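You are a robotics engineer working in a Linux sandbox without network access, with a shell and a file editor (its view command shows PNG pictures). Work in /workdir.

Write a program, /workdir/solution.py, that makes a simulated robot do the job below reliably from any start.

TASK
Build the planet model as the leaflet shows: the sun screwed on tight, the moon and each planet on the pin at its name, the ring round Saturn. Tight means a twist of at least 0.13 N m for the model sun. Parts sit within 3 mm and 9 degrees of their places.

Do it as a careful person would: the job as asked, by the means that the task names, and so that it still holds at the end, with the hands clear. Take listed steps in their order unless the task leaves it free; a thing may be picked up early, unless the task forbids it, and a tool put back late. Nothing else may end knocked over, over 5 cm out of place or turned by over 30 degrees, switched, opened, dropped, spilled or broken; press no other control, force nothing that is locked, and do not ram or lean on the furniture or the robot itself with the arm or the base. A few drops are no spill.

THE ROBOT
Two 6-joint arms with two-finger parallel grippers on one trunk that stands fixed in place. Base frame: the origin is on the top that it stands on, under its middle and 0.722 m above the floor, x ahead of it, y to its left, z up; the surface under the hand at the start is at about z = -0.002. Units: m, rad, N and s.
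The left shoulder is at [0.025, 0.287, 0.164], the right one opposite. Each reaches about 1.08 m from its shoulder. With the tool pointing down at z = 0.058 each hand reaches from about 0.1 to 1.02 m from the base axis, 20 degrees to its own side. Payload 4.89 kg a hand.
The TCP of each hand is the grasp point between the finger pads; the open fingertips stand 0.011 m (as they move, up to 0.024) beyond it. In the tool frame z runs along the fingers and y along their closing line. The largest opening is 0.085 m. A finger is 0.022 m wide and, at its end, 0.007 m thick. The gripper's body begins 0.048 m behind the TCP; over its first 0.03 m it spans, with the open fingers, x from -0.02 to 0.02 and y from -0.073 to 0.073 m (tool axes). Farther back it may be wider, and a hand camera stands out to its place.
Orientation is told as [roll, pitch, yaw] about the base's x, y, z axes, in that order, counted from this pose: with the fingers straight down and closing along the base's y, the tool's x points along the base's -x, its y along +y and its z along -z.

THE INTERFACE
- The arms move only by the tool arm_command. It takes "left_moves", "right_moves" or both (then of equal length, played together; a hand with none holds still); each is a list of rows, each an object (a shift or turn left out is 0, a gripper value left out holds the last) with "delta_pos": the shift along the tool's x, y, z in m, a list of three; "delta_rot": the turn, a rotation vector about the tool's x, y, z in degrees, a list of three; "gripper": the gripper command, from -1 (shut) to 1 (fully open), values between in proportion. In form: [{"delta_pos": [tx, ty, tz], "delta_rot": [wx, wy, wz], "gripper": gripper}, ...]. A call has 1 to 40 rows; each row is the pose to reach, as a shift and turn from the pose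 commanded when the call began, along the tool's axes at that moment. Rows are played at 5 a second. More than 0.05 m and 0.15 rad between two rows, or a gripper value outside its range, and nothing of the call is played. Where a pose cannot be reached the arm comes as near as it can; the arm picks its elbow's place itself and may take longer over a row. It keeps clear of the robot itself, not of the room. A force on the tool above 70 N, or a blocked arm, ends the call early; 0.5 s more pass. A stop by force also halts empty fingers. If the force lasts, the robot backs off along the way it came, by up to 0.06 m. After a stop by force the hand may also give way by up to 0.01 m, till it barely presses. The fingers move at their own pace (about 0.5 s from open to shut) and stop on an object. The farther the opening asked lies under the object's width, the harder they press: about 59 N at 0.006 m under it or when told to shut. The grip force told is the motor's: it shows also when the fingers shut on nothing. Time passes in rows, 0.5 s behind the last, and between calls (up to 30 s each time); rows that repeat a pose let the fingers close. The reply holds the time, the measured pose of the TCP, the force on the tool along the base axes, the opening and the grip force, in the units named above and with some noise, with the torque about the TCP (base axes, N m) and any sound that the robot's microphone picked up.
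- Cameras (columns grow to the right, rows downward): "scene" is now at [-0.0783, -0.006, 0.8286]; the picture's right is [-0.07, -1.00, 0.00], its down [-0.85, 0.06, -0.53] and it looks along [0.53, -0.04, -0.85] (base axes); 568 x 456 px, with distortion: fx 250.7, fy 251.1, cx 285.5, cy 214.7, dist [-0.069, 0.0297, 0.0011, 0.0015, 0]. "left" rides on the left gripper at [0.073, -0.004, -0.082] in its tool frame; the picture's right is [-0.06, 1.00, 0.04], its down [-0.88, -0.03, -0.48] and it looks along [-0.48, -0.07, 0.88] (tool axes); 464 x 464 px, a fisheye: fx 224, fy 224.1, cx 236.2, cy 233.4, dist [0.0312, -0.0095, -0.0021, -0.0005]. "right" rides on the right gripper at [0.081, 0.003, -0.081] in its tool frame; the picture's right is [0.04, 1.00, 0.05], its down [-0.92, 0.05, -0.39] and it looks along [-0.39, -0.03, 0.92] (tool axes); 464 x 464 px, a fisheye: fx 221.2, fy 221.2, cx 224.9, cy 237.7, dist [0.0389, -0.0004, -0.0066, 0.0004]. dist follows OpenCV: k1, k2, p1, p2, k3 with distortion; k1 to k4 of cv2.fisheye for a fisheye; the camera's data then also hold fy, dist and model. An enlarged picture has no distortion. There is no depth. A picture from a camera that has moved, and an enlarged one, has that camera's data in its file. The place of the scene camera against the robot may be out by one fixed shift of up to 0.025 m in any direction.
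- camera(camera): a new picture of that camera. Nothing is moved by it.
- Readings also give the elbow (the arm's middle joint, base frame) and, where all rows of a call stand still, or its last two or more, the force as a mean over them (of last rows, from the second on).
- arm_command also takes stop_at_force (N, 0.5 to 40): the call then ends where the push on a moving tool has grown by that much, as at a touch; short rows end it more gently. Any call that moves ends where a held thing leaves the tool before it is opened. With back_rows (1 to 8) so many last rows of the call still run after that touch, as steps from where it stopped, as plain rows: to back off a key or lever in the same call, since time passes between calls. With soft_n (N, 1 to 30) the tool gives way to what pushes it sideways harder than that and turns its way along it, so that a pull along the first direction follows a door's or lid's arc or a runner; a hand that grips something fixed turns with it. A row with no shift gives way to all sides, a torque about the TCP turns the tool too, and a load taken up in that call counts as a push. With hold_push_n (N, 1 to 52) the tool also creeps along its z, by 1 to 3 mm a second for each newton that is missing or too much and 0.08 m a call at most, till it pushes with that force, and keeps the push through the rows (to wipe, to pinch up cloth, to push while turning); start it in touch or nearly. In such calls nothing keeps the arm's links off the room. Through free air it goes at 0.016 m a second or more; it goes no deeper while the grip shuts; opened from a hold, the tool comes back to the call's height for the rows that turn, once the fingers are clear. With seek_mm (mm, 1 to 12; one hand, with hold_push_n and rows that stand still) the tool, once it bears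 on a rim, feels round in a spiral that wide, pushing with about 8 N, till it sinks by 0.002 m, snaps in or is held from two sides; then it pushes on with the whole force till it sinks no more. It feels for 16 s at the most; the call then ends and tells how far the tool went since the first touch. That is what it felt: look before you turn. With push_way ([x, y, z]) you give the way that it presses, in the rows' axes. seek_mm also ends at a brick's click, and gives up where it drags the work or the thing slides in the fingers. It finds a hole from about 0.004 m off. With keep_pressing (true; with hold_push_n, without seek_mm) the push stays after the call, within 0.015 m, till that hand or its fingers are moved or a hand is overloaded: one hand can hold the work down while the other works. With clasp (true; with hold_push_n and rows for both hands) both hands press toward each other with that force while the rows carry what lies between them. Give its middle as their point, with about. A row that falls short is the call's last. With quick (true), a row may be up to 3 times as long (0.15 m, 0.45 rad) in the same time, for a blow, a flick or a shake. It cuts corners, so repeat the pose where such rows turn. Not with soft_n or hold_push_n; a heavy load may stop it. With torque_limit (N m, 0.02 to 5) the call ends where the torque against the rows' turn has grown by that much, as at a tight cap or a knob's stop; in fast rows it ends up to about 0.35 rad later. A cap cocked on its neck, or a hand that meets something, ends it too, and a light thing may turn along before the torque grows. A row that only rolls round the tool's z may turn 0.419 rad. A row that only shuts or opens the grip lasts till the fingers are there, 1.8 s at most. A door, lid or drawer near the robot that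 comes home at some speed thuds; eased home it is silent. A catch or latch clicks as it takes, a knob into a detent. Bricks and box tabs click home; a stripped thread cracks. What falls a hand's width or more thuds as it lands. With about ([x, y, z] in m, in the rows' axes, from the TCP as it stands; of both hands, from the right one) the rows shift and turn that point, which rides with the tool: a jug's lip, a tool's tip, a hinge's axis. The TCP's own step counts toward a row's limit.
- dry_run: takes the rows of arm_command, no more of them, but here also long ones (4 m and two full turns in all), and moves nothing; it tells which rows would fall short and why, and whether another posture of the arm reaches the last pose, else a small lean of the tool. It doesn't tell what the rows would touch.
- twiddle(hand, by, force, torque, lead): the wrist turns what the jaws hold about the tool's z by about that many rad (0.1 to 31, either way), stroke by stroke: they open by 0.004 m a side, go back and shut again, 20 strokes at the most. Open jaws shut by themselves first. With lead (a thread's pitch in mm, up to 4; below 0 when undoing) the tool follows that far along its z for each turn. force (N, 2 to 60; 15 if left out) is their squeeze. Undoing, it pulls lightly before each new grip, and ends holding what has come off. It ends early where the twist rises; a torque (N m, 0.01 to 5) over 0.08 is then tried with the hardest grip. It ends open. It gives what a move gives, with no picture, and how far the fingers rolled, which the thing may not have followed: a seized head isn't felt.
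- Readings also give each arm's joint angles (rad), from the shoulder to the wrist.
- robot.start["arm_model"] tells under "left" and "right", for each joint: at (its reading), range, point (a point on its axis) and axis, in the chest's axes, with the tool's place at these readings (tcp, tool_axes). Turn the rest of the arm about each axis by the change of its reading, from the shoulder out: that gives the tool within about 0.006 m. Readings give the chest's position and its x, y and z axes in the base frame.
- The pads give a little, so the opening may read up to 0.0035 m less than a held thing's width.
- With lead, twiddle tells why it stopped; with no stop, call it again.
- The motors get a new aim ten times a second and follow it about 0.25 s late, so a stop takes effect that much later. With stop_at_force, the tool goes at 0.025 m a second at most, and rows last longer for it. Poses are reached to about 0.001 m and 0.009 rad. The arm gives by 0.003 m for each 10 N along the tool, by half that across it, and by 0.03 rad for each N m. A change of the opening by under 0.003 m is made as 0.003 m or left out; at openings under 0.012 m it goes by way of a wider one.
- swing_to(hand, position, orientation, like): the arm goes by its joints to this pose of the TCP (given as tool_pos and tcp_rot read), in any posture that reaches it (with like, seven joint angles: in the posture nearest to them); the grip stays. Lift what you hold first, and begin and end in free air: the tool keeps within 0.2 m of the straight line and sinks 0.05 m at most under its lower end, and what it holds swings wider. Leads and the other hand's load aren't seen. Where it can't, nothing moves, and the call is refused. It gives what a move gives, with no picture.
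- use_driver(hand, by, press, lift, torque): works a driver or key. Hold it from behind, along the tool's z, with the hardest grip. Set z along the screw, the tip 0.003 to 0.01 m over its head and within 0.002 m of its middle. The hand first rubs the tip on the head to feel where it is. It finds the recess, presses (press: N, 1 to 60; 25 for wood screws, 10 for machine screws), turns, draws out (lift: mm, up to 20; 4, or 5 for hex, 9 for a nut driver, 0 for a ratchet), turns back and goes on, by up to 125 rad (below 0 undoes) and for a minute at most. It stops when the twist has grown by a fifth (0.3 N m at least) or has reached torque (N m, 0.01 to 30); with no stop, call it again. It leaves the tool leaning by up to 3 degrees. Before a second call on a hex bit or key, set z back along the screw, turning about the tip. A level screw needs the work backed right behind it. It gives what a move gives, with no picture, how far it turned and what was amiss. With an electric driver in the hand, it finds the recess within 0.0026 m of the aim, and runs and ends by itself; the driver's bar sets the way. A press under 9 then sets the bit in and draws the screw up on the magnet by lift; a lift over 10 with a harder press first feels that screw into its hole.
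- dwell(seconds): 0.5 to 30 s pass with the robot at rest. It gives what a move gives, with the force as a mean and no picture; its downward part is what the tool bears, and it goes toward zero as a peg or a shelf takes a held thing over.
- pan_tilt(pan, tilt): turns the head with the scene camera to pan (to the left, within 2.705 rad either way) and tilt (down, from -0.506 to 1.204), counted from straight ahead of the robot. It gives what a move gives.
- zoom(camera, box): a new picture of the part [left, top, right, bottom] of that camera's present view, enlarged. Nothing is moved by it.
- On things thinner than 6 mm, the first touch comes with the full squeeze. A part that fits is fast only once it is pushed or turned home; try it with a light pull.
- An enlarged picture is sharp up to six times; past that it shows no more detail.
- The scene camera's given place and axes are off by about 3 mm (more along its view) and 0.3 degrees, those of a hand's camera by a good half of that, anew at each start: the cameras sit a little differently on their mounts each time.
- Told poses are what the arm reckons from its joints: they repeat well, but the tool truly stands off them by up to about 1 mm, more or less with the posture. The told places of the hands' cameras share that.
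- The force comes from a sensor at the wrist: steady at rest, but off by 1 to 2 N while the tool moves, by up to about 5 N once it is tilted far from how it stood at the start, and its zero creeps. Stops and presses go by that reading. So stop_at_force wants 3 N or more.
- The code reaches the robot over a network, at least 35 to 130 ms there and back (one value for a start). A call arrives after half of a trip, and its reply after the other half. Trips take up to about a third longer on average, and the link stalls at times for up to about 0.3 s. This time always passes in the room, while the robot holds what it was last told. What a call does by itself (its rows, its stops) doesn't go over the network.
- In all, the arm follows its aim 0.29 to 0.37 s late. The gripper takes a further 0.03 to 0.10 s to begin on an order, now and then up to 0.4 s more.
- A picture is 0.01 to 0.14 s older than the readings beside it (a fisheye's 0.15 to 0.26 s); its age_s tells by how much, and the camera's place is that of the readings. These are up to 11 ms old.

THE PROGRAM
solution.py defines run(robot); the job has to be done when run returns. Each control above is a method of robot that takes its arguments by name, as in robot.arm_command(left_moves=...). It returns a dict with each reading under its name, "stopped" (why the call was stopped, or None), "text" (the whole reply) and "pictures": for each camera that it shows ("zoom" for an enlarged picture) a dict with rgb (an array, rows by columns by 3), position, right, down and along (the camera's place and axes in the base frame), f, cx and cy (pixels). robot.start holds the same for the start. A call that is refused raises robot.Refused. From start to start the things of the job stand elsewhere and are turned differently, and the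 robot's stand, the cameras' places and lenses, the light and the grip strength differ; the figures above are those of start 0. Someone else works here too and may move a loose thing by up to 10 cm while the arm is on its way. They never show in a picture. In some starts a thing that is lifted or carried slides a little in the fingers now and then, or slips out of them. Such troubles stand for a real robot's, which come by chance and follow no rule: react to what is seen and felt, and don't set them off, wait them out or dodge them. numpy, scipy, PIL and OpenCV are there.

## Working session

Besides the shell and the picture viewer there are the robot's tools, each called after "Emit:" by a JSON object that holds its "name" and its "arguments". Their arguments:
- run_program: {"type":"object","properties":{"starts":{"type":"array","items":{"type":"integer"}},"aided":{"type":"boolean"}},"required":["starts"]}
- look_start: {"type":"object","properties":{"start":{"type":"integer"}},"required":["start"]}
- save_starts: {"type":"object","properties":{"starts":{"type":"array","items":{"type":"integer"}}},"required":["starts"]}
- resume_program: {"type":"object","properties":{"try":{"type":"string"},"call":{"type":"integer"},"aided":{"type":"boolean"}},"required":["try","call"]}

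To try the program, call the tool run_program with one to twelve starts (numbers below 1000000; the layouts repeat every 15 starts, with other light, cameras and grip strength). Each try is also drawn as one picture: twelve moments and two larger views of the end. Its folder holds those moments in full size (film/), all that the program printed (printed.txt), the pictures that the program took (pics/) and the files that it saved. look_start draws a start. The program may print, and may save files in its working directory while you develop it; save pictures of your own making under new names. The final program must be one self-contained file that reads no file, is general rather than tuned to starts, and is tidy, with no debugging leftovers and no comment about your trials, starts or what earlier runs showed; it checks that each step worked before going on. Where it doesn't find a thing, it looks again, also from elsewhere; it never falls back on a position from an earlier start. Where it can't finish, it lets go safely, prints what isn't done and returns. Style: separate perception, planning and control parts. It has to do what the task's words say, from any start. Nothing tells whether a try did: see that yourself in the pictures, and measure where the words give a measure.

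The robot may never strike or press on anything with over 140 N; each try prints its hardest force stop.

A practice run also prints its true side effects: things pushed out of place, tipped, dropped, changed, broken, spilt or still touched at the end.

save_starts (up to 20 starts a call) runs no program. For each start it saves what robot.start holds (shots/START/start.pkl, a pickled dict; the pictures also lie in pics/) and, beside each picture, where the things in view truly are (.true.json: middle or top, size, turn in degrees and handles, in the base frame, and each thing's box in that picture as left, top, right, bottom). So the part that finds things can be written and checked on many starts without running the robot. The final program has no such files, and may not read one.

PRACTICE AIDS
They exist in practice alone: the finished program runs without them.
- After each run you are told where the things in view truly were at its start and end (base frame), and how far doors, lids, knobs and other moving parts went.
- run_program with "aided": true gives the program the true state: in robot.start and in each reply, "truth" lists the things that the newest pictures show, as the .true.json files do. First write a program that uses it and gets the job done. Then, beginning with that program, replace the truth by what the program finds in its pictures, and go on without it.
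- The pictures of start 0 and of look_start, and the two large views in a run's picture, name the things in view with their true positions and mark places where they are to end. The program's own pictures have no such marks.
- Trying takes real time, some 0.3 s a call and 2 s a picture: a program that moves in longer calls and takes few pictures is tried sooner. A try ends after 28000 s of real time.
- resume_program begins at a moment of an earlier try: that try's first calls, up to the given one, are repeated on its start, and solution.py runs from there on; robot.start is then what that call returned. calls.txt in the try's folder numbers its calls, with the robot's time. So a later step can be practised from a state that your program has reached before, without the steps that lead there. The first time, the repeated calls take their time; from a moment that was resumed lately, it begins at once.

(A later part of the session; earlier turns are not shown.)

View /tmp/t.png

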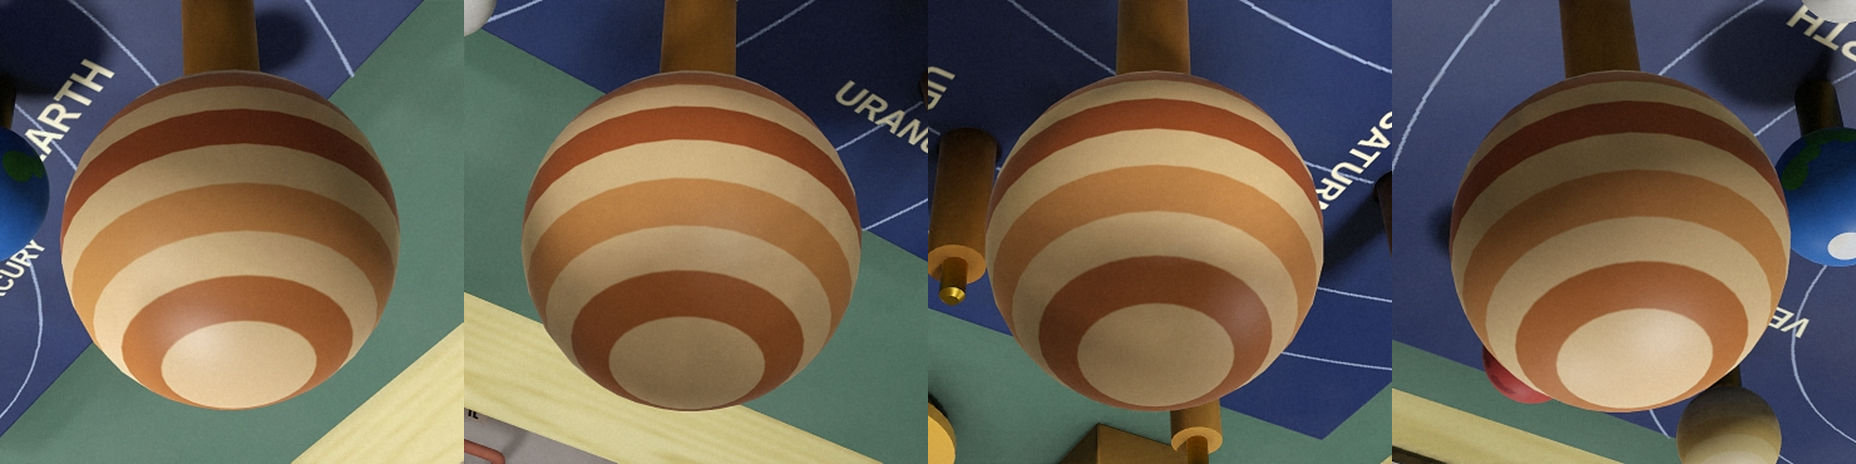

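```bash
cd /workdir && wc -l src/*.py && cat src/i_job.py
```

```text
  230 src/a_head.py
  303 src/b_kit.py
   82 src/c_hand.py
  173 src/d_view.py
  119 src/e_base.py
  190 src/f_parts.py
  335 src/g_plan.py
  143 src/h_control.py
  421 src/i_job.py
 1996 total
# ======================================================================================
# The job: finding things
# ======================================================================================

class Scout:
    """Carries the camera about and keeps the scene up to date."""
    WORK_CENTRE = np.array([0.45, -0.05, 0.0])
    STRAY = 2.5 * MM    # how far a mounted part may seem to be from its seat

    def __init__(self, rig):
        self.rig, self.eye, self.reach = rig, rig.eye, rig.reach

    @property
    def scene(self):
        return self.rig.scene

    def viewpoint(self, target, height, side, tilt=0.0):
        """A pose over the target with the camera on one side of it, counted from outward."""
        towards = bearing(self.reach.outward(target)) + side
        pos = target + height * (UP + np.tan(tilt) * heading(towards))
        pose = self.reach.nearest(tilted(pos, towards + np.pi, -tilt))
        if self.rig.planner:
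            rise = max(0.0, -self.rig.planner.headroom(pose, self.rig.hand, self.rig.hold))
            pose = self.rig.planner.above(pose, rise)
        return self.reach.unwound(pose)

    def masked(self, view, target, but=None):
        """The view of a target, in which the base and all parts but one may hide things."""
        return view.behind([sphere for bulk in self.scene.bulks(but) for sphere in bulk
                            if norm(sphere[:3] - target) > sphere[3]], self.scene.base)

    def look(self, target, radius, but=None):
        return self.masked(self.eye.look(target, radius), target, but)

    def look_round(self, target, radius, height, sides, tilt=0.0, at=None):
        """Views of the target, or of a part at it, from those sides that the arm gets to."""
        views = []
        for side in sides:
            try:
                pose = self.viewpoint(target, height, side, tilt)
                if not self.eye.covers(pose, target):
                    pose = self.viewpoint(target, height, side)
                self.rig.travel(pose)
                views.append(self.look(target, radius, at) if at else self.eye.look(target, radius))
            except Trouble:
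                continue
        return views

    def find_base(self):
        """The base, a view of it, and wide views of what is round it."""
        for shift, side in (((0, 0, 0), 1.6), ((0.1, 0.25, 0), 2.6), ((0.2, -0.15, 0), -1.6)):
            near = self.WORK_CENTRE + shift
            wide = self.look_round(near, 0.4, 0.33, [side])
            rough = spot_base(wide, near)
            views = self.look_round(rough.centre, 0.19, 0.25, [1.6])
            base = recognise_base(views, rough)
            if base:
                return base, views, wide + [self.eye.look(base.centre, 0.45)]
        raise Trouble("the base of the model is nowhere to be seen")

    def explore(self):
        """Find the base, true the camera on it, and find the board and the parts."""
        base, views, wide = self.find_base()
        views += self.look_round(base.centre, 0.13, 0.12, (0.4, 2.6), tilt=0.45)
        views += self.look_round(base.centre, 0.09, 0.08, (3.6, 5.7, 1.5))
        base, self.eye.mount_error = calibrate(views, base)
        self.rig.scene = Scene(base, find_board(wide, base), kit_parts(base.scale))
        self.rig.planner = Planner(self.reach, self.scene, self.eye.place)
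        self.survey()

    def survey(self):
        """Find the parts that wait in their racks, the large ones first."""
        scene, views = self.scene, []
        for end in (-1, 1):
            middle = scene.board.to_room([0.34 * end * scene.board.size[0], 0, 0])
            views += self.look_round(middle, 0.15, 0.17, (0.4, 1.9, 4.5)[::end])
        spots = grid(scene.board.centre, 0.45, 2 * MM)
        spots = spots[(scene.board.beyond(spots) < 0) & (scene.base.beyond(spots) > 0)]
        for part in sorted(scene.parts, key=lambda part: -part.form.radius - part.form.foot):
            seen = find_racked(views, part, spots)
            if seen:
                part.centre = seen.centre
                spots = spots[norm((spots - seen.centre) * LEVEL) > part.form.radius + 5 * MM]
        scene.add_racks()

    def stations(self, first):
        """Spots from over which the board and the table in reach round it can be searched."""
        board = self.scene.board
        spots = board.to_room(list(product((-0.55, -0.33, -0.11, 0.11, 0.33, 0.55),
                                           (-0.3, -0.1, 0.1, 0.3), [0])))
        spots = [spot for spot in spots if board.beyond(spot) < 0 or self.rig.gets_over(spot)]
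        return [first, *sorted(spots, key=lambda spot: norm(spot - first) + board.beyond(spot))]

    def search(self, part):
        """Find a part that is not where it was: first near there, then all over."""
        scene = self.scene
        last = scene.board.centre if part.centre is None else part.centre
        known = [replace(part, centre=last),
                 replace(part, centre=scene.seat(part) + 3 * MM * UP, axis=UP)]
        part.centre = None
        for station in self.stations(scene.board.under(last)):
            views = self.look_round(station, 0.16, 0.22, (0.4, 1.9, 4.5), at=part)
            spots = scene.open_spots(station, 0.18, 3 * MM)
            sightings = [find_racked(views, part, spots), find_fallen(views, part, spots),
                         *(find_near(views, guess, 4 * MM, 4 * MM) for guess in known)]
            for seen in sorted(filter(None, sightings), key=lambda seen: -seen.merit):
                if self.examine(part, seen):
                    part.doubtful, part.tumbled = False, type(part.form) is Ball
                    return
        raise Trouble(f"{part.name} is nowhere to be seen")

    def examine(self, part, seen):
        """Take a close look from all round at how the part lies; returns whether it is there."""
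        def believe(seen):
            found = seen and replace(part, centre=seen.centre, axis=seen.axis)
            found = found and self.scene.may_be(found)
            part.centre, part.axis = (seen.centre, seen.axis) if found else (None, UP)
            return found

        if not believe(seen):
            return False
        views = self.look_round(part.middle, part.form.extent + 8 * MM, 0.06,
                                (3.6, 5.2, 0.4, 2.0), tilt=0.35, at=part)
        return believe(find_lie(views, part))

    def sight_part(self, part):
        """Look at the part from where the hand hovers; returns how far it is from where it was."""
        view = self.look(part.centre, part.form.extent + 13 * MM, part)
        seen = find_near([view], part, 8 * MM, 0)
        if not seen:
            raise Trouble(f"{part.name} is not where it was")
        shift, part.centre = seen.centre - part.centre, seen.centre
        return shift

    def sight_hold(self):
        """Look at how the part lies between the pads."""
        hold, pose = self.rig.hold, self.rig.arm.pose
        part = hold.part
        view = self.eye.look(pose.to_room(hold.centre), part.form.extent + 11 * MM)
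        part.centre, part.axis = view.pose.to_room(hold.centre), view.pose.axes @ hold.axis
        seen = find_held(view, part)
        if seen:
            part.centre, part.axis = seen.centre, seen.axis
            self.rig.hold = Hold.of(view.pose, part)
        if norm(self.rig.hold.centre - hold.centre) > 4 * MM:
            raise Trouble(f"{part.name} has slid far in the fingers")

    def sight_underside(self):
        """Show the held ball to the other hand's camera, to see which way its hole points."""
        rig, hold, watching = self.rig, self.rig.hold, self.rig.WATCHING
        centre = watching.to_room(-1.2 * rig.idle_eye.place)
        lean = 0.8 * heading(watching.yaw + np.pi / 2)
        poses = [self.reach.unwound(Pose(centre, watching.yaw + roll, lean))
                 for roll in (-0.5, 0.5, np.pi - 0.5, np.pi + 0.5)]
        poses.sort(key=lambda pose: pose.yaw)
        poses = [pose.placing(hold.centre, centre) for pose in poses]
        rig.travel(poses[0])
        rig.idle_arm.go(watching)
        sightings = []
        try:
            for pose in poses:
                rig.arm.go(pose)
                view = rig.idle_eye.look(centre, hold.part.form.radius + 12 * MM)
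                seen = find_shown(view, replace(hold.part, centre=centre))
                sightings.append(seen and replace(seen, axis=seen.axis @ rig.arm.pose.axes))
        finally:
            rig.idle_arm.go(rig.PARKED)
        seen = best_of(sightings)
        if seen:
            rig.hold = replace(hold, axis=seen.axis)

    def sight_base(self, part):
        """Look at the base round the part's site, from where the hand hovers."""
        scene = self.scene
        base = track_base([self.look(scene.base.site(part.site), 0.07)], scene.base)
        if not base:
            self.inspect()
            raise Trouble("the base was not seen where it had been")
        scene.move_base(base)

    def check_seat(self, part):
        self.sight_base(part)
        self.sight_part(part)
        if norm(part.centre - self.scene.seat(part)) > self.STRAY:
            raise Trouble(f"{part.name} does not sit in its place")

    def sight_model(self):
        """Views of the whole model, or None unless they show the base about where it was."""
        scene, centre = self.scene, self.scene.base.centre
        views = self.look_round(centre, 0.17, 0.2, (4.5, 0.4, 1.9))
        base = track_base([self.masked(view, centre) for view in views], scene.base)
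        if not base:
            return None
        scene.move_base(base)
        return views

    def review(self, views, part):
        """Whether the part is still on its pin or in its hole.

        Unless it sits true, it counts as mounted no longer. Views from afar tell heights poorly.
        """
        views = [self.masked(view, part.centre, part) for view in views]
        seen = find_near(views, part, LEANING, 2 * MM)
        if seen and norm((seen.centre - self.scene.seat(part)) * (1, 1, 0.5)) < self.STRAY:
            return True
        part.mounted, part.doubtful = False, True
        return self.examine(part, seen or part) and self.scene.at_seat(part)

    def inspect(self):
        """Look the model over: the base, and at each site the topmost part that is still there."""
        scene, views = self.scene, self.sight_model()
        if not views:
            base, _, wide = self.find_base()
            scene.move_base(Base(scene.base.under(base.centre), base.yaw, scene.base.size))
            scene.board, views = find_board(wide, scene.base), self.sight_model()
        if not views:
            raise Trouble("the views of the base do not agree")
        for site in SITES:
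            for part in reversed(scene.parts):
                if part.site == site and part.centre is not None and scene.at_seat(part):
                    if self.review(views, part):
                        break


# ======================================================================================
# The job: mounting the parts
# ======================================================================================

class Builder:
    """Mounts the parts one by one, and takes up again what goes wrong."""
    TOUCH, PUSH, SEATING = 7.0, 15.0, 21.0      # N
    SNUG, TIGHT, HOME = 0.08, 0.2, 0.32         # N m
    STROKE = 4.2                                # rad
    PROBES = np.array([(0, 0, 0), (1.5, 0, 0), (-1.5, 0, 0), (3, 0, 0), (-3, 0, 0), (0, 1.5, 0),
                       (0, -1.5, 0)]) * MM
    ROUNDS, ATTEMPTS, MOST_TROUBLES = 2, 9, 30

    def __init__(self, rig, scout):
        self.rig, self.scout, self.arm = rig, scout, rig.arm
        self.scene, self.planner = rig.scene, rig.planner
        self.troubles = 0

    def check_grip(self, part):
        if not 2 * part.form.radius - 4 * MM < self.arm.opening < part.form.width + 2 * MM:
            raise Trouble(f"{part.name} is not between the fingers")

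    def squeeze(self, part):
        """Shut the jaws on the part, touching it softly first."""
        self.arm.set_opening(part.form.width - MM)
        self.arm.set_opening(0)
        self.check_grip(part)

    def grip(self, part):
        arm, planner = self.arm, self.planner
        grasp = planner.grasp(part)
        self.rig.travel(planner.above(grasp))
        arm.set_opening(part.form.width + planner.JAW_GAP)
        grasp = grasp.moved(self.scout.sight_part(part))
        if arm.go(planner.above(grasp, UNSEATED), grasp, stride=5 * MM, stop_at_force=self.TOUCH):
            if norm(arm.pose.pos - grasp.pos) > 2 * MM:
                raise Trouble(f"the hand met something on its way to {part.name}")
        else:
            arm.settle(grasp)
        self.rig.hold = Hold.of(arm.pose, part)
        self.squeeze(part)

    def let_go(self, part):
        self.rig.hold = None
        self.arm.set_opening(part.form.width + self.planner.JAW_GAP)
        self.arm.go(self.planner.above(self.arm.pose), stride=0.015)

    def park(self, part, nested=False):
        """Leave the held part on a free spot of the board or in a nest, to take it anew."""
        arm, hold, scene = self.arm, self.rig.hold, self.scene
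        part.centre = arm.pose.to_room(hold.centre)
        pose = self.planner.parking(hold, arm.pose,
                                    scene.nests() if nested else [scene.free_spot(part)])
        self.rig.travel(self.planner.above(pose, 20 * MM))
        arm.go(pose.moved(-10 * MM * UP), stride=MM, stop_at_force=4)
        part.centre, part.axis = arm.pose.to_room(hold.centre), arm.pose.axes @ hold.axis
        part.doubtful |= not nested
        self.let_go(part)

    def insert(self, part, pose):
        """Carry the part onto its pin or into its hole; where it misses, lift it and try beside."""
        arm, engagement = self.arm, part.form.engagement
        self.rig.travel(self.planner.above(pose))
        self.check_grip(part)
        self.scout.sight_hold()
        self.scout.sight_base(part)
        home = self.rig.hold.resting(self.scene.footing(part), pose.yaw)

        def engaged():
            return arm.pose.pos[2] - home.pos[2] < (0.7 if part.screwed else 0.45) * engagement

        for probe in self.PROBES @ turn(home.yaw * UP).T:
            entry = home.moved(probe + (engagement + 4 * MM) * UP)
            arm.go(entry, stride=0.012)
            arm.settle(entry)
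            self.check_grip(part)
            arm.go(home.moved(probe - 3 * MM * UP), stride=1.2 * MM, stop_at_force=self.TOUCH)
            if not engaged():
                arm.press_down(self.PUSH, 2)
            self.check_grip(part)
            if engaged():
                return
            arm.go(arm.pose.moved((engagement + 6 * MM) * UP), stride=4 * MM)
        raise Trouble(f"{part.name} does not go onto its place")

    def screw_on(self, part):
        """Turn the sun down its thread stroke by stroke, then tighten it in small steps."""
        arm = self.arm
        over = self.scene.seat(part) + (fingertip_reach(part.form.width) - 8 * MM) * UP
        wound = Pose(over, bearing(self.rig.reach.outward(over)) + 2.5)
        snug = False
        for _ in range(10):
            arm.set_opening(part.form.width + self.planner.JAW_GAP)
            arm.go(Pose(over, arm.pose.yaw), wound)
            arm.settle(wound)
            arm.rest()
            slack = arm.twist
            self.squeeze(part)
            if snug and self.tighten(slack):
                return
            arm.press_down(5, 1)
            lead = THREAD_PITCH * self.STROKE / (2 * np.pi)
            unwound = replace(arm.pose.moved(-lead * UP), yaw=wound.yaw - self.STROKE)
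            snug = arm.follow(arm.pose.steps_to(unwound, 1, 0.11), torque_limit=self.SNUG)
        raise Trouble("the sun does not get tight")

    def tighten(self, slack):
        """Turn on in small steps, to the thread's stop at most; returns whether it is tight."""
        arm = self.arm
        for step in range(60):
            arm.follow([replace(arm.pose, yaw=arm.pose.yaw - 0.01)] * 3)
            twist = arm.twist - slack
            if twist > self.HOME or (step > 5 and twist < 0.03):
                break
        return twist > self.TIGHT

    def advance(self, part):
        """Mount the part, or else bring it to where it can be taken better."""
        arm = self.arm
        if part.centre is None or part.doubtful:
            self.scout.search(part)
        self.grip(part)
        if self.scene.at_seat(part):
            arm.go(arm.pose.moved((self.scene.seat(part) - part.centre) * LEVEL), stride=MM)
        else:
            arm.go(self.planner.above(arm.pose, UNSEATED), stride=4 * MM)
            self.check_grip(part)
            if part.tumbled and self.rig.hold.axis[2] < 0:
                self.scout.sight_underside()
            pose = self.planner.setting(self.rig.hold, arm.pose, self.scene.footing(part))
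            if pose is None:
                self.park(part, nested=type(part.form) is Ball)
                return
            self.insert(part, pose)
        self.rig.hold = None
        part.centre, part.axis = self.scene.seat(part), UP
        if part.screwed:
            self.screw_on(part)
        else:
            arm.press_down(self.SEATING, 2)
        self.let_go(part)
        self.scout.check_seat(part)
        part.mounted = True

    def free_hand(self, part):
        """Open the hand; what it still holds is set down first."""
        arm, hold = self.arm, self.rig.hold
        arm.rest()
        if hold and arm.opening > 2.5 * MM:
            try:
                arm.go(self.planner.above(arm.pose, UNSEATED), stride=5 * MM)
                return self.park(part)
            except Trouble:
                arm.go(arm.pose.moved(-arm.pose.pos * UP), stride=4 * MM, stop_at_force=4)
        if hold:
            part.centre = arm.pose.to_room(hold.centre)
        return self.let_go(part)

    def mount(self, part):
        for _ in range(self.ATTEMPTS):
            due = not part.mounted and all(other.mounted for other in self.scene.under(part))
            if not due or self.troubles >= self.MOST_TROUBLES:
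                return
            try:
                self.advance(part)
            except Trouble as trouble:
                print(f"Trouble: {trouble}.")
                self.troubles += 1
                if part.centre is None:
                    return
                part.doubtful = True
                self.free_hand(part)
                self.arm.set_opening(FULL_OPENING)
                self.scout.inspect()

    def build(self):
        for _ in range(self.ROUNDS):
            for part in self.scene.parts:
                self.mount(part)
            self.arm.set_opening(FULL_OPENING)
            self.scout.inspect()
            if all(part.mounted for part in self.scene.parts):
                return


def run(robot):
    rig = Rig(robot)
    scout = Scout(rig)
    try:
        rig.raise_arms()
        scout.explore()
        Builder(rig, scout).build()
    except Trouble as trouble:
        print(f"Stopped: {trouble}.")
    parts = rig.scene.parts if rig.scene else kit_parts(1.0)
    missing = [part.name for part in parts if not part.mounted]
    print(f"Not mounted: {', '.join(missing)}." if missing else "The planet model is built.")
```

```bash
cd /workdir && cat src/f_parts.py
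```

```text
# ======================================================================================
# Perception: the parts
# ======================================================================================

CONVINCING = 0.55   # the least merit of a sighting


@dataclass(frozen=True)
class Sighting:
    centre: np.ndarray
    axis: np.ndarray
    merit: float


@dataclass(frozen=True)
class Play:
    """How far a fit may shift a part along three axes, and swing it about them."""
    shift: tuple
    swing: tuple
    axes: np.ndarray = field(default_factory=lambda: np.eye(3))


def best_of(sightings, least=CONVINCING):
    """The most convincing of some sightings, or None."""
    good = [seen for seen in sightings if seen and seen.merit > least]
    return max(good, key=lambda seen: seen.merit, default=None)


def colour_mismatch(views, part, centres, axis):
    """How unlike the part's hue the views are at these places; about 1 is as much as may be."""
    wanted = tones(part.colour)[1:]
    along = unit(wanted)
    leeway = 0.2 + norm(wanted) * np.array([0.7, 0.4])
    total, count = np.zeros(len(centres)), np.zeros(len(centres))
    for view in views:
        seen = view.shows(centres, view.lens.project(centres))
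        face = part.form.face(centres[seen], axis, view.lens.pos)
        off = lookup(view.tones, view.lens.project(face))[..., 1:] - wanted
        off = np.stack([off @ along, off @ (along[::-1] * (1, -1))], -1)
        total[seen] += np.median(norm(off / leeway), -1)
        count += seen
    return np.where(count > 0, total / np.maximum(count, 1), np.inf)


def edge_match(views, form, centres, axis, step):
    """How well edges run along the form's contour at these places, up to 1."""
    total, count = np.zeros(len(centres)), 6
    for view in views:
        contour = form.contour(centres, axis, view.lens.pos, 18)
        pixels, normals = view.lens.trace(contour)
        shown = contour.shown & view.shows(contour.points, pixels)
        if shown.any():
            blur = 0.5 * step / np.median(view.lens.grain(contour.points[shown]))
            across, down = np.moveaxis(normals, -1, 0)
            doubled = np.stack([across * across - down * down, 2 * across * down], -1)
            total += ((lookup(view.edge_field(blur), pixels) * doubled).sum(-1) * shown).sum(-1)
            count = count + shown.sum(-1)
    return total / count


def likely_places(views, part, centres, axis, step):
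    """The few of these places at which the views look most like the part, with their scores."""
    scores = np.full(len(centres), -np.inf)
    for batch in np.array_split(np.arange(len(centres)), len(centres) // 2000 + 1):
        mismatch = colour_mismatch(views, part, centres[batch], axis)
        batch, mismatch = batch[mismatch < 1.4], mismatch[mismatch < 1.4]
        scores[batch] = edge_match(views, part.form, centres[batch], axis, step) - 0.15 * mismatch
    places = []
    while len(places) < 4 and np.isfinite(scores).any():
        places.append(Sighting(centres[scores.argmax()], axis, scores.max()))
        scores[norm(centres - places[-1].centre) < 3 * step] = -np.inf
    return places


def measure(views, part, guess, step, play):
    """Fit the part to the edges round a guess that is good to about a step."""
    def placed(values):
        return guess.centre + play.axes @ values[:3], turn(play.axes @ values[3:6]) @ guess.axis

    def model(values, view):
        return view.lens, part.form.scaled(values[6]).contour(*placed(values), view.lens.pos, 48)

    fit = fit_edges(views, model, [*np.zeros(6), 1], [*play.shift, *play.swing, 0.006],
                    [1.3 * step + 0.5 * MM, step, 0.7 * MM, 0.6 * MM])
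    centre, axis = placed(fit.values)
    mismatch = colour_mismatch(views, part, centre[None], axis)[0]
    merit = fit.support * fit.count / (fit.count + 4) - 0.4 * max(0.0, mismatch - 0.7)
    return Sighting(centre, axis, merit)


def find_part(views, part, trials, step, play, least=CONVINCING):
    """The best sighting of the part, or None if there is no good one.

    trials are pairs of centres, a step apart, and an axis.
    """
    guesses = [guess for centres, axis in trials
               for guess in likely_places(views, part, centres, axis, step)]
    guesses.sort(key=lambda guess: -guess.merit)
    return best_of((measure(views, part, guess, step, play) for guess in guesses[:5]), least)


def find_near(views, part, span, rise):
    """The part within span of where it is thought to be, at a height that is good to a rise."""
    return find_part(views, part, [(grid(part.centre, span, MM), part.axis)], MM,
                     Play((3 * MM, 3 * MM, rise), (0.01, 0.01, 0.01)))


def find_racked(views, part, spots):
    """The part standing upright in a rack at one of these spots."""
    return find_part(views, part, [(spots + (part.form.rack + part.form.foot) * UP, UP)], 2 * MM,
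                     Play((6 * MM, 6 * MM, 0.3 * MM), (0.01, 0.01, 0.01)))


def find_fallen(views, part, spots):
    """Roughly, the part lying in any way at one of these spots."""
    form = part.form.plain()
    trials = ((form.resting(spots, axis), axis) for axis in form.resting_axes())
    return find_part(views, replace(part, form=form), trials, 3 * MM,
                     Play((6 * MM, 6 * MM, 1.5 * MM), (0.1, 0.1, 0.1)), CONVINCING - 0.1)


def find_underside(view, ball):
    """The ball's axis from the dark hole in its flat, or None if that does not face the camera."""
    def darkness(axes):
        points = (form.face(ball.centre, axes, view.lens.pos), ball.centre - form.foot * axes)
        wood, hole = (lookup(view.tones, view.lens.project(spots))[..., 0] for spots in points)
        return np.percentile(wood, 25, axis=-1) - hole

    disc, mouth = max(5.1 * MM, 0.36 * ball.form.radius), (5 if ball.screwed else 3.3) * MM
    form = Underside(disc, np.sqrt(ball.form.radius ** 2 - disc ** 2), 0, mouth)
    axes = directions(int(4 * np.pi * (form.foot / MM) ** 2))
    axes = axes[(axes @ unit(ball.centre - view.lens.pos) > 0.25) & (darkness(axes) > 0.25)]
    seen = find_part([view], replace(ball, form=form, colour=WOOD),
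                     [(ball.centre[None], axis) for axis in axes], MM,
                     Play((0.2 * MM,) * 3, (0.1,) * 3))
    return seen if seen and darkness(seen.axis) > 0.3 else None


def find_lie(views, part):
    """How the part lies, from close views from all round; None if it is not there.

    A plain ball whose hole shows in none of the views is taken to stand upright.
    """
    form = part.form.plain()
    offsets = np.array(list(product((-3, 0, 3), repeat=3))) * MM
    axes = {Ball: [UP], Ring: directions(600)[:300], Rod: directions(900)}[type(form)]
    trials = [(part.middle - form.waist * axis + offsets, axis) for axis in axes]
    seen = find_part(views, replace(part, form=form), trials, 3 * MM,
                     Play((3 * MM,) * 3, (0.15,) * 3), CONVINCING + 0.1)
    if seen and isinstance(part.form, FlangedBall):
        seen = find_part(views, part, [(seen.centre[None], axis) for axis in directions(2000)],
                         1.2 * MM, Play((0.3 * MM,) * 3, (0.1,) * 3))
    if seen and isinstance(form, Ball):
        ball = replace(part, centre=seen.centre)
        holed = best_of(find_underside(view, ball) for view in views)
        if holed and (type(part.form) is Ball or abs(holed.axis @ seen.axis) > 0.95):
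            seen = holed
    return replace(seen, axis=UP) if seen and slant(seen.axis) < 0.07 else seen


def find_shown(view, ball):
    """The axis of a ball that the other hand holds up to the camera, or None."""
    ball = replace(ball, form=ball.form.plain())
    centres = ball.centre + np.array(list(product(range(-6, 7, 2), repeat=3))) * MM
    sightings = [measure([view], ball, guess, 2 * MM, Play((2 * MM,) * 3, (0,) * 3))
                 for guess in likely_places([view], ball, centres, UP, 2 * MM)]
    seen = max(sightings, key=lambda seen: seen.merit, default=None)
    return seen and find_underside(view, replace(ball, centre=seen.centre))


def find_held(view, part):
    """The part between the pads, where it may have slid or swung since it was gripped.

    A slide along the line of sight does not show.
    """
    jaws, sight = view.pose.axes[:, 1], unit(part.centre - view.lens.pos)
    across = unit(np.cross(jaws, sight))
    part = replace(part, form=part.form.bared())
    sway = 0.0 if isinstance(part.form, Ball) else 0.03
    play = Play((2 * MM, 0.15 * MM, 0), (0, sway, 0), np.c_[across, jaws, sight])
    centres = part.centre + np.arange(-8, 9)[:, None] * MM * across
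    swings = np.radians(np.arange(-24, 25, 3)) if sway else [0.0]
    slid = find_part([view], part, [(centres, turn(swing * jaws) @ part.axis) for swing in swings],
                     MM, play)
    kept = measure([view], part, part, MM, play)
    if slid and slid.merit > max(kept.merit + 0.15, 0.75):
        return slid
    return best_of([kept])
```

```bash
cd /workdir && cat src/g_plan.py
```

```text
# ======================================================================================
# Planning
# ======================================================================================

HOVER = 50 * MM     # from this far above, the hand looks before it goes down
UNSEATED = 18 * MM  # lifted this far, a part is clear of its pin or hole
LEANING = 8.5 * MM  # this far a rod that leans in its hole may take a part aside


class Reach:
    """What the left arm can reach, from the lengths of its links."""

    def __init__(self, readings):
        model = readings["arm_model"]["left"]
        joints, axes = np.array(model["point"]), np.array(model["axis"])
        self.shoulder = np.array(readings["chest position"]) + joints[0]
        self.sideways = (joints[0] - joints[5]) @ axes[1]
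        self.wrist = (joints[6] - joints[5]) @ axes[5]
        self.tool = (joints[5] - model["tcp"]) @ axes[6]
        self.longest = sum(norm(np.cross(joints[end] - joints[start], axes[1]))
                           for start, end in ((1, 3), (3, 4))) - 8 * MM
        self.shortest = 0.17
        self.roll_limit = model["range"][6][1] - 0.12

    def outward(self, point):
        """The level direction in which the arm stretches when its wrist is over this point."""
        offset = (point - self.shoulder) * LEVEL
        return heading(bearing(offset) + np.arcsin(min(1.0, self.sideways / norm(offset))))

    def _wrist(self, pose):
        """Where the wrist begins, the axis about which it turns there, and the way it goes on."""
        along = pose.axes[:, 2]
        bend = pose.pos - self.tool * along
        across = np.cross(UP, self.outward(bend))
        link = unit(np.cross(along, across))
        return bend - self.wrist * link, across, link

    def _posture(self, pose):
        """The distance from the shoulder to the forearm's end, and the wrist's roll."""
        joint, across, link = self._wrist(pose)
        stretch = norm(joint + self.sideways * across - self.shoulder)
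        turned = pose.yaw - bearing(np.cross(across, UP))
        return stretch, turned + wrap(bearing(-link @ pose.axes) - turned)

    def bulk(self, pose):
        """Spheres that fill the forearm's end and the wrist, which come low when the hand leans."""
        joint, across, _ = self._wrist(pose)
        return spheres(np.linspace(joint, joint + self.sideways * across, 4), 65 * MM)

    def unwound(self, pose):
        """The same pose, with its yaw counted so that the wrist does not pass its stop."""
        roll = self._posture(pose)[1]
        return replace(pose, yaw=pose.yaw + wrap(roll) - roll)

    def allows(self, pose):
        stretch, roll = self._posture(pose)
        return self.shortest < stretch < self.longest and abs(wrap(roll)) < self.roll_limit

    def nearest(self, pose):
        """The pose, drawn in or pushed out as far as is needed to reach it."""
        for _ in range(4):
            stretch = self._posture(pose)[0]
            if self.shortest <= stretch <= self.longest:
                break
            missing = np.clip(stretch, self.shortest, self.longest) - stretch
            pose = pose.moved(1.1 * missing * self.outward(pose.pos))
        return pose


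@dataclass
class Scene:
    """Where the things of the job are."""
    base: Base
    board: Slab
    parts: list
    racks: list = field(default_factory=list)       # for each rack, the spheres that fill it
    blocks: list = field(default_factory=list)      # the tops of the rods' racks
    holes: list = field(default_factory=list)       # the mouths of the holes in those

    def add_racks(self):
        """Note the racks under the parts that have been found waiting."""
        board, scale = self.board, self.base.scale
        for part in self.parts:
            if part.centre is not None:
                spot = board.under(part.centre)
                self.racks.append(part.form.rack_bulk(spot, heading(board.yaw)))
                if isinstance(part.form, Rod):
                    self.holes.append(spot + scale * BLOCK_HEIGHT * UP)
        self.blocks = [Slab((one + other) / 2, board.yaw, scale * BLOCK_SIZE)
                       for one, other in combinations(self.holes, 2)
                       if norm(one - other) < BLOCK_SIZE[0]]

    def move_base(self, base):
        """Take the base's new place, with all that is mounted on it."""
        for part in self.parts:
            if part.mounted:
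                part.centre = base.to_room(self.base.to_slab(part.centre))
        self.base = base

    def under(self, part):
        """The parts on which this one is to be mounted."""
        return [other for other in self.parts[:self.parts.index(part)] if other.site == part.site]

    def footing(self, part):
        """The spot on which the part belongs."""
        bottom = self.base.site(part.site, POST_HEIGHT if part.site in POST_SITES else -HOLE_DEPTH)
        return bottom + sum(other.form.foot + other.form.shelf for other in self.under(part)) * UP

    def seat(self, part):
        """Where the part's centre belongs."""
        return part.form.resting(self.footing(part), UP)

    def at_seat(self, part):
        """Whether the part is on its pin or in its hole, if leaning or not yet home."""
        offset = part.centre - self.seat(part)
        return (norm(offset * LEVEL) < LEANING and abs(offset[2]) < 0.8 * part.form.engagement
                and slant(part.axis) < 0.15)

    def bulks(self, but=None):
        """For each part whose place is known, the spheres that fill it."""
        return [part.bulk() for part in self.parts if part.centre is not None and part is not but]

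    def obstacles(self, but=None, spot=None):
        """Spheres that fill the parts, racks and posts, but for a part and what is at a spot."""
        posts = [spheres([self.base.site(name, height) for height in (7 * MM, 14 * MM, 22 * MM)],
                         SUN_POST_RADIUS if name == "sun" else 5 * MM) for name in POST_SITES]
        return np.vstack([bulk for bulk in (*posts, *self.racks, *self.bulks(but))
                          if spot is None or norm(bulk[:, :2].mean(0) - spot[:2]) > LEANING])

    def ground(self, points, margin=0.0):
        """The height of the level top under points, with all edges moved out by a margin."""
        tops = [self.base, *self.blocks, self.board]
        return np.select([top.beyond(points) < margin for top in tops],
                         [top.centre[2] for top in tops],
                         self.board.centre[2] - self.base.scale * BOARD_HEIGHT)

    def floor(self, points):
        """The height below which the hand must not go.

        It rises round the board, as the leaflet does, but only behind a part that has rolled off.
        """
        beyond = self.board.beyond(points)
        for part in self.parts:
            if part.centre is not None and part.centre[2] < self.board.centre[2] + part.form.radius:
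                strayed = self.board.beyond(part.centre) + 0.6 * part.form.radius
                beyond = beyond - max(strayed, 0) * (norm((points - part.centre) * LEVEL) < 0.16)
        return self.ground(points, 6 * MM) + np.clip(1.9 * beyond, 0, 0.28)

    def open_spots(self, centre, span, step):
        """Spots on the ground, clear of its edges and of all parts whose place is known."""
        spots = grid(centre, span, step)
        spots[:, 2] = self.ground(spots, 4 * MM)
        spots = spots[self.ground(spots, -4 * MM) == spots[:, 2]]
        for bulk in self.bulks():
            spots = spots[gaps(spheres(spots + 10 * MM * UP, 3 * MM), bulk).min(1) > 0]
        return spots

    def may_be(self, part):
        """Whether the part can be where it seems: above ground, and not where its like is."""
        likes = [other for other in self.parts if other.centre is not None
                 and other.site != part.site and 0.75 < other.form.radius / part.form.radius < 1.33]
        return (part.middle[2] > self.ground(part.middle) and all(
            gaps(part.bulk(), other.bulk()).min() > -part.form.radius for other in likes))

    def nests(self):
        """The mouths of the empty holes for rods, in which a ball lies still at any tilt."""
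        mouths = [self.base.site(name) for name in HOLE_SITES] + self.holes
        taken = gaps(spheres(mouths, HOLE_RADIUS), np.vstack(self.bulks())).min(1) < 0
        return np.array(mouths)[~taken]

    def free_spot(self, part):
        """A place on the board near the base, with room all round for setting the part down."""
        spots = grid(self.base.centre, 0.25, 5 * MM)
        room = np.min([gaps(spheres(spots, 0), self.obstacles(part), LEVEL).min(1),
                       self.base.beyond(spots), -self.board.beyond(spots)], 0)
        merits = np.minimum(room, 45 * MM) - 0.05 * norm(spots - self.base.centre)
        return self.board.under(spots[merits.argmax()])


def tilted(pos, yaw, tilt, roll=0.0):
    """A pose tipped about the closing line so as to lift the camera, and rolled across that."""
    return Pose(pos, yaw, tilt * heading(yaw + np.pi / 2) + roll * heading(yaw))


@dataclass(frozen=True)
class Hold:
    """A part, with its centre and axis in the frame of the tool that holds it."""
    part: Part
    centre: np.ndarray
    axis: np.ndarray

    @classmethod
    def of(cls, pose, part):
        """The hold that closing the jaws gives; they bring the part to their middle."""
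        return cls(part, pose.to_tool(part.centre) * (1, 0, 1), part.axis @ pose.axes)

    @cached_property
    def bulk(self):
        return self.part.form.bulk(self.centre, self.axis)

    def resting(self, spot, yaw, slant=0.0):
        """The pose in which the part rests on a spot, upright or at a slant."""
        righting = turn_between(Pose(spot, yaw).axes @ self.axis, UP)
        pose = Pose(spot, yaw, righting - slant * unit(righting))
        return pose.placing(self.centre, self.part.form.resting(spot, pose.axes @ self.axis))


class Planner:
    """Chooses poses and ways that the arm reaches and that keep the hand clear of everything."""
    JAW_GAP = 11 * MM       # by which the open jaws are wider than the part
    AMPLE = 7 * MM          # more clearance than this is hardly better
    SCANT = 1 * MM          # less clearance than this will not do
    YAWS = np.radians(np.arange(0, 360, 7.5))
    TILTS = np.radians(np.arange(-45, 55, 3))
    ROLLS = np.radians(np.arange(-21, 22, 7))

    def __init__(self, reach, scene, lens):
        self.reach, self.scene, self.lens = reach, scene, lens
        self._hand = lru_cache(1)(lambda width: HandSweep(width, self.JAW_GAP, lens))

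    def above(self, pose, rise=HOVER):
        return self.reach.nearest(pose.moved(rise * UP))

    def _ease(self, room):
        return min(room, self.AMPLE) + 0.03 * min(room, 3 * self.AMPLE)

    def _clearance(self, pose, hold, obstacles, wanted):
        """The ease that the hand and its load have on rising from this pose; 0 if below wanted."""
        def rooms():
            yield hand.distance(pose.to_tool(obstacles[:, :3])) - obstacles[:, 3]
            corners = pose.to_room(hand.corners)
            yield 2 * (corners[:, 2] - self.scene.floor(corners) + MM)
            yield np.float64([self.reach.allows(pose.moved(rise * UP)) for rise in (0, UNSEATED)])
            wrist = self.reach.bulk(pose)
            yield gaps(wrist, obstacles)
            yield wrist[:, 2] - wrist[:, 3] - self.scene.base.centre[2]
            load = np.c_[pose.to_room(hold.bulk[:, :3]), hold.bulk[:, 3]]
            beside = gaps(load, obstacles, LEVEL).min(0) < 2 * self.SCANT
            for rise in np.arange(12, 100, 12) * MM:
                local = self.above(pose, rise).to_tool(obstacles[:, :3])
                yield hand.distance(local) - obstacles[:, 3]
                if rise > UNSEATED:
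                    yield gaps(hold.bulk, np.c_[local, obstacles[:, 3]])[:, ~beside]

        hand, ease = self._hand(hold.part.form.width), np.inf
        for room in rooms():
            ease = min(ease, self._ease(room.min()))
            if ease <= max(wanted, self.SCANT):
                return 0.0
        return ease

    def _grasps(self, part):
        """Poses in which the pads meet the part, with their drawbacks, the least first.

        A good grasp comes along the part's axis and has its centre deep in the middle of the pads.
        """
        form = part.form
        on_pads = [(0, 10 * MM)] + [(side * (PAD_WIDTH / 2 - depth), depth) for side in (-1, 0, 1)
                                    for depth in (6 * MM, min(4 * MM, form.foot))]
        grips = np.array([(*place, below) for place in on_pads
                          for below in np.arange(0, form.shank + MM, 8 * MM)])
        turns = np.array(list(product(bearing(part.axis) + self.YAWS, self.TILTS, self.ROLLS)))
        leans = Rotation.from_rotvec(turns[:, ::-1] * LEVEL)
        axis = (Rotation.from_rotvec(turns[:, :1] * UP) * leans).inv().apply(part.axis)
        askew = 3 * slant(axis) * (2 + slant(axis)) + 0.5 * norm(turns[:, 1:]) + (turns[:, 1] < 0)
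        askew[abs(axis[:, 1]) > 0.07] += {Ball: 0, FlangedBall: 25}.get(type(form), np.inf)
        poor = 0.15 * (10 - grips[:, 1] / MM) ** 2 + 0.2 * (abs(grips[:, 0]) + grips[:, 2]) / MM
        drawbacks = (askew[:, None] + poor) * MM
        for row, column in zip(*np.unravel_index(np.argsort(drawbacks, None), drawbacks.shape)):
            if np.isfinite(drawbacks[row, column]):
                aside, depth, below = grips[column]
                point = np.array([aside, 0, fingertip_reach(form.width) - depth])
                gripped = part.centre - below * part.axis
                pose = tilted(gripped, *turns[row]).placing(point, gripped)
                if self.reach.allows(pose.moved(UNSEATED * UP)):
                    yield pose, drawbacks[row, column]
                else:
                    drawbacks[row] = np.inf

    def grasp(self, part):
        """The pose in which to close the fingers on the part, having seen it from above."""
        obstacles, merit, best = self.scene.obstacles(part, part.centre), -np.inf, None
        for pose, drawback in self._grasps(part):
            if self._ease(np.inf) - drawback < merit:
                break
            ease = self._clearance(pose, Hold.of(pose, part), obstacles, merit + drawback)
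            if ease:
                target = part.centre if slant(part.axis) < 0.5 else part.middle
                sight = np.linspace(target, self.above(pose).to_room(self.lens), 40)[4:]
                if gaps(spheres(sight, 3 * MM), obstacles).min() > 0:
                    merit, best = ease - drawback, pose
        if best is None:
            raise Trouble(f"the hand cannot get at {part.name}")
        return self.reach.unwound(best)

    def setting(self, hold, start, spot, slant=0.0):
        """The pose in which the held part rests on a spot, or None if the hand has no room."""
        obstacles, merit, best = self.scene.obstacles(hold.part, spot), -np.inf, None
        for yaw in start.yaw + self.YAWS:
            pose = self.reach.unwound(hold.resting(spot, yaw, slant))
            drawback = 0.2 * MM * abs(pose.yaw - start.yaw)
            ease = norm(pose.lean) < 1 and self._clearance(pose, hold, obstacles, merit + drawback)
            if ease:
                merit, best = ease - drawback, pose
        return best

    def parking(self, hold, start, spots):
        """The pose in which to leave the held part at one of the spots, as upright as may be."""
        for fall, slant, spot in product(np.array([0, 3, 8]) * MM, hold.part.form.slants, spots):
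            pose = self.setting(hold, start, spot + fall * UP, slant)
            if pose:
                return pose
        raise Trouble(f"the hand has no room to set {hold.part.name} down")

    def headroom(self, pose, hand, hold=None):
        """How much higher than need be the hand and its load pass over what is below them."""
        points = pose.to_room(np.vstack(hand.blocks))
        obstacles = self.scene.obstacles(hold and hold.part)
        if hold:
            points = np.r_[points, pose.to_room(hold.bulk[:, :3]) - hold.bulk[:, 3:] * UP]
        near = norm(points[:, None, :2] - obstacles[:, :2]) < obstacles[:, 3] + 35 * MM
        tops = np.where(near, obstacles[:, 2] + obstacles[:, 3], -np.inf).max(1)
        return (points[:, 2] - np.maximum(tops, self.scene.floor(points))).min() - 12 * MM

    def way(self, start, goal, hand, hold):
        """Poses up from the start, over everything and down to the goal."""
        height = max(min(start.pos[2], goal.pos[2]),
                     *(pose.pos[2] - self.headroom(pose, hand, hold)
                       for pose in start.steps_to(goal, 0.02)))
        over = [pose.moved(max(0.0, height - pose.pos[2]) * UP) for pose in (start, goal)]
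        poses = (start.steps_to(over[0], 0.02) + over[0].steps_to(over[1], 0.02 if hold else 0.035)
                 + over[1].steps_to(goal, 0.02))
        return [self.reach.nearest(pose) for pose in poses]
```

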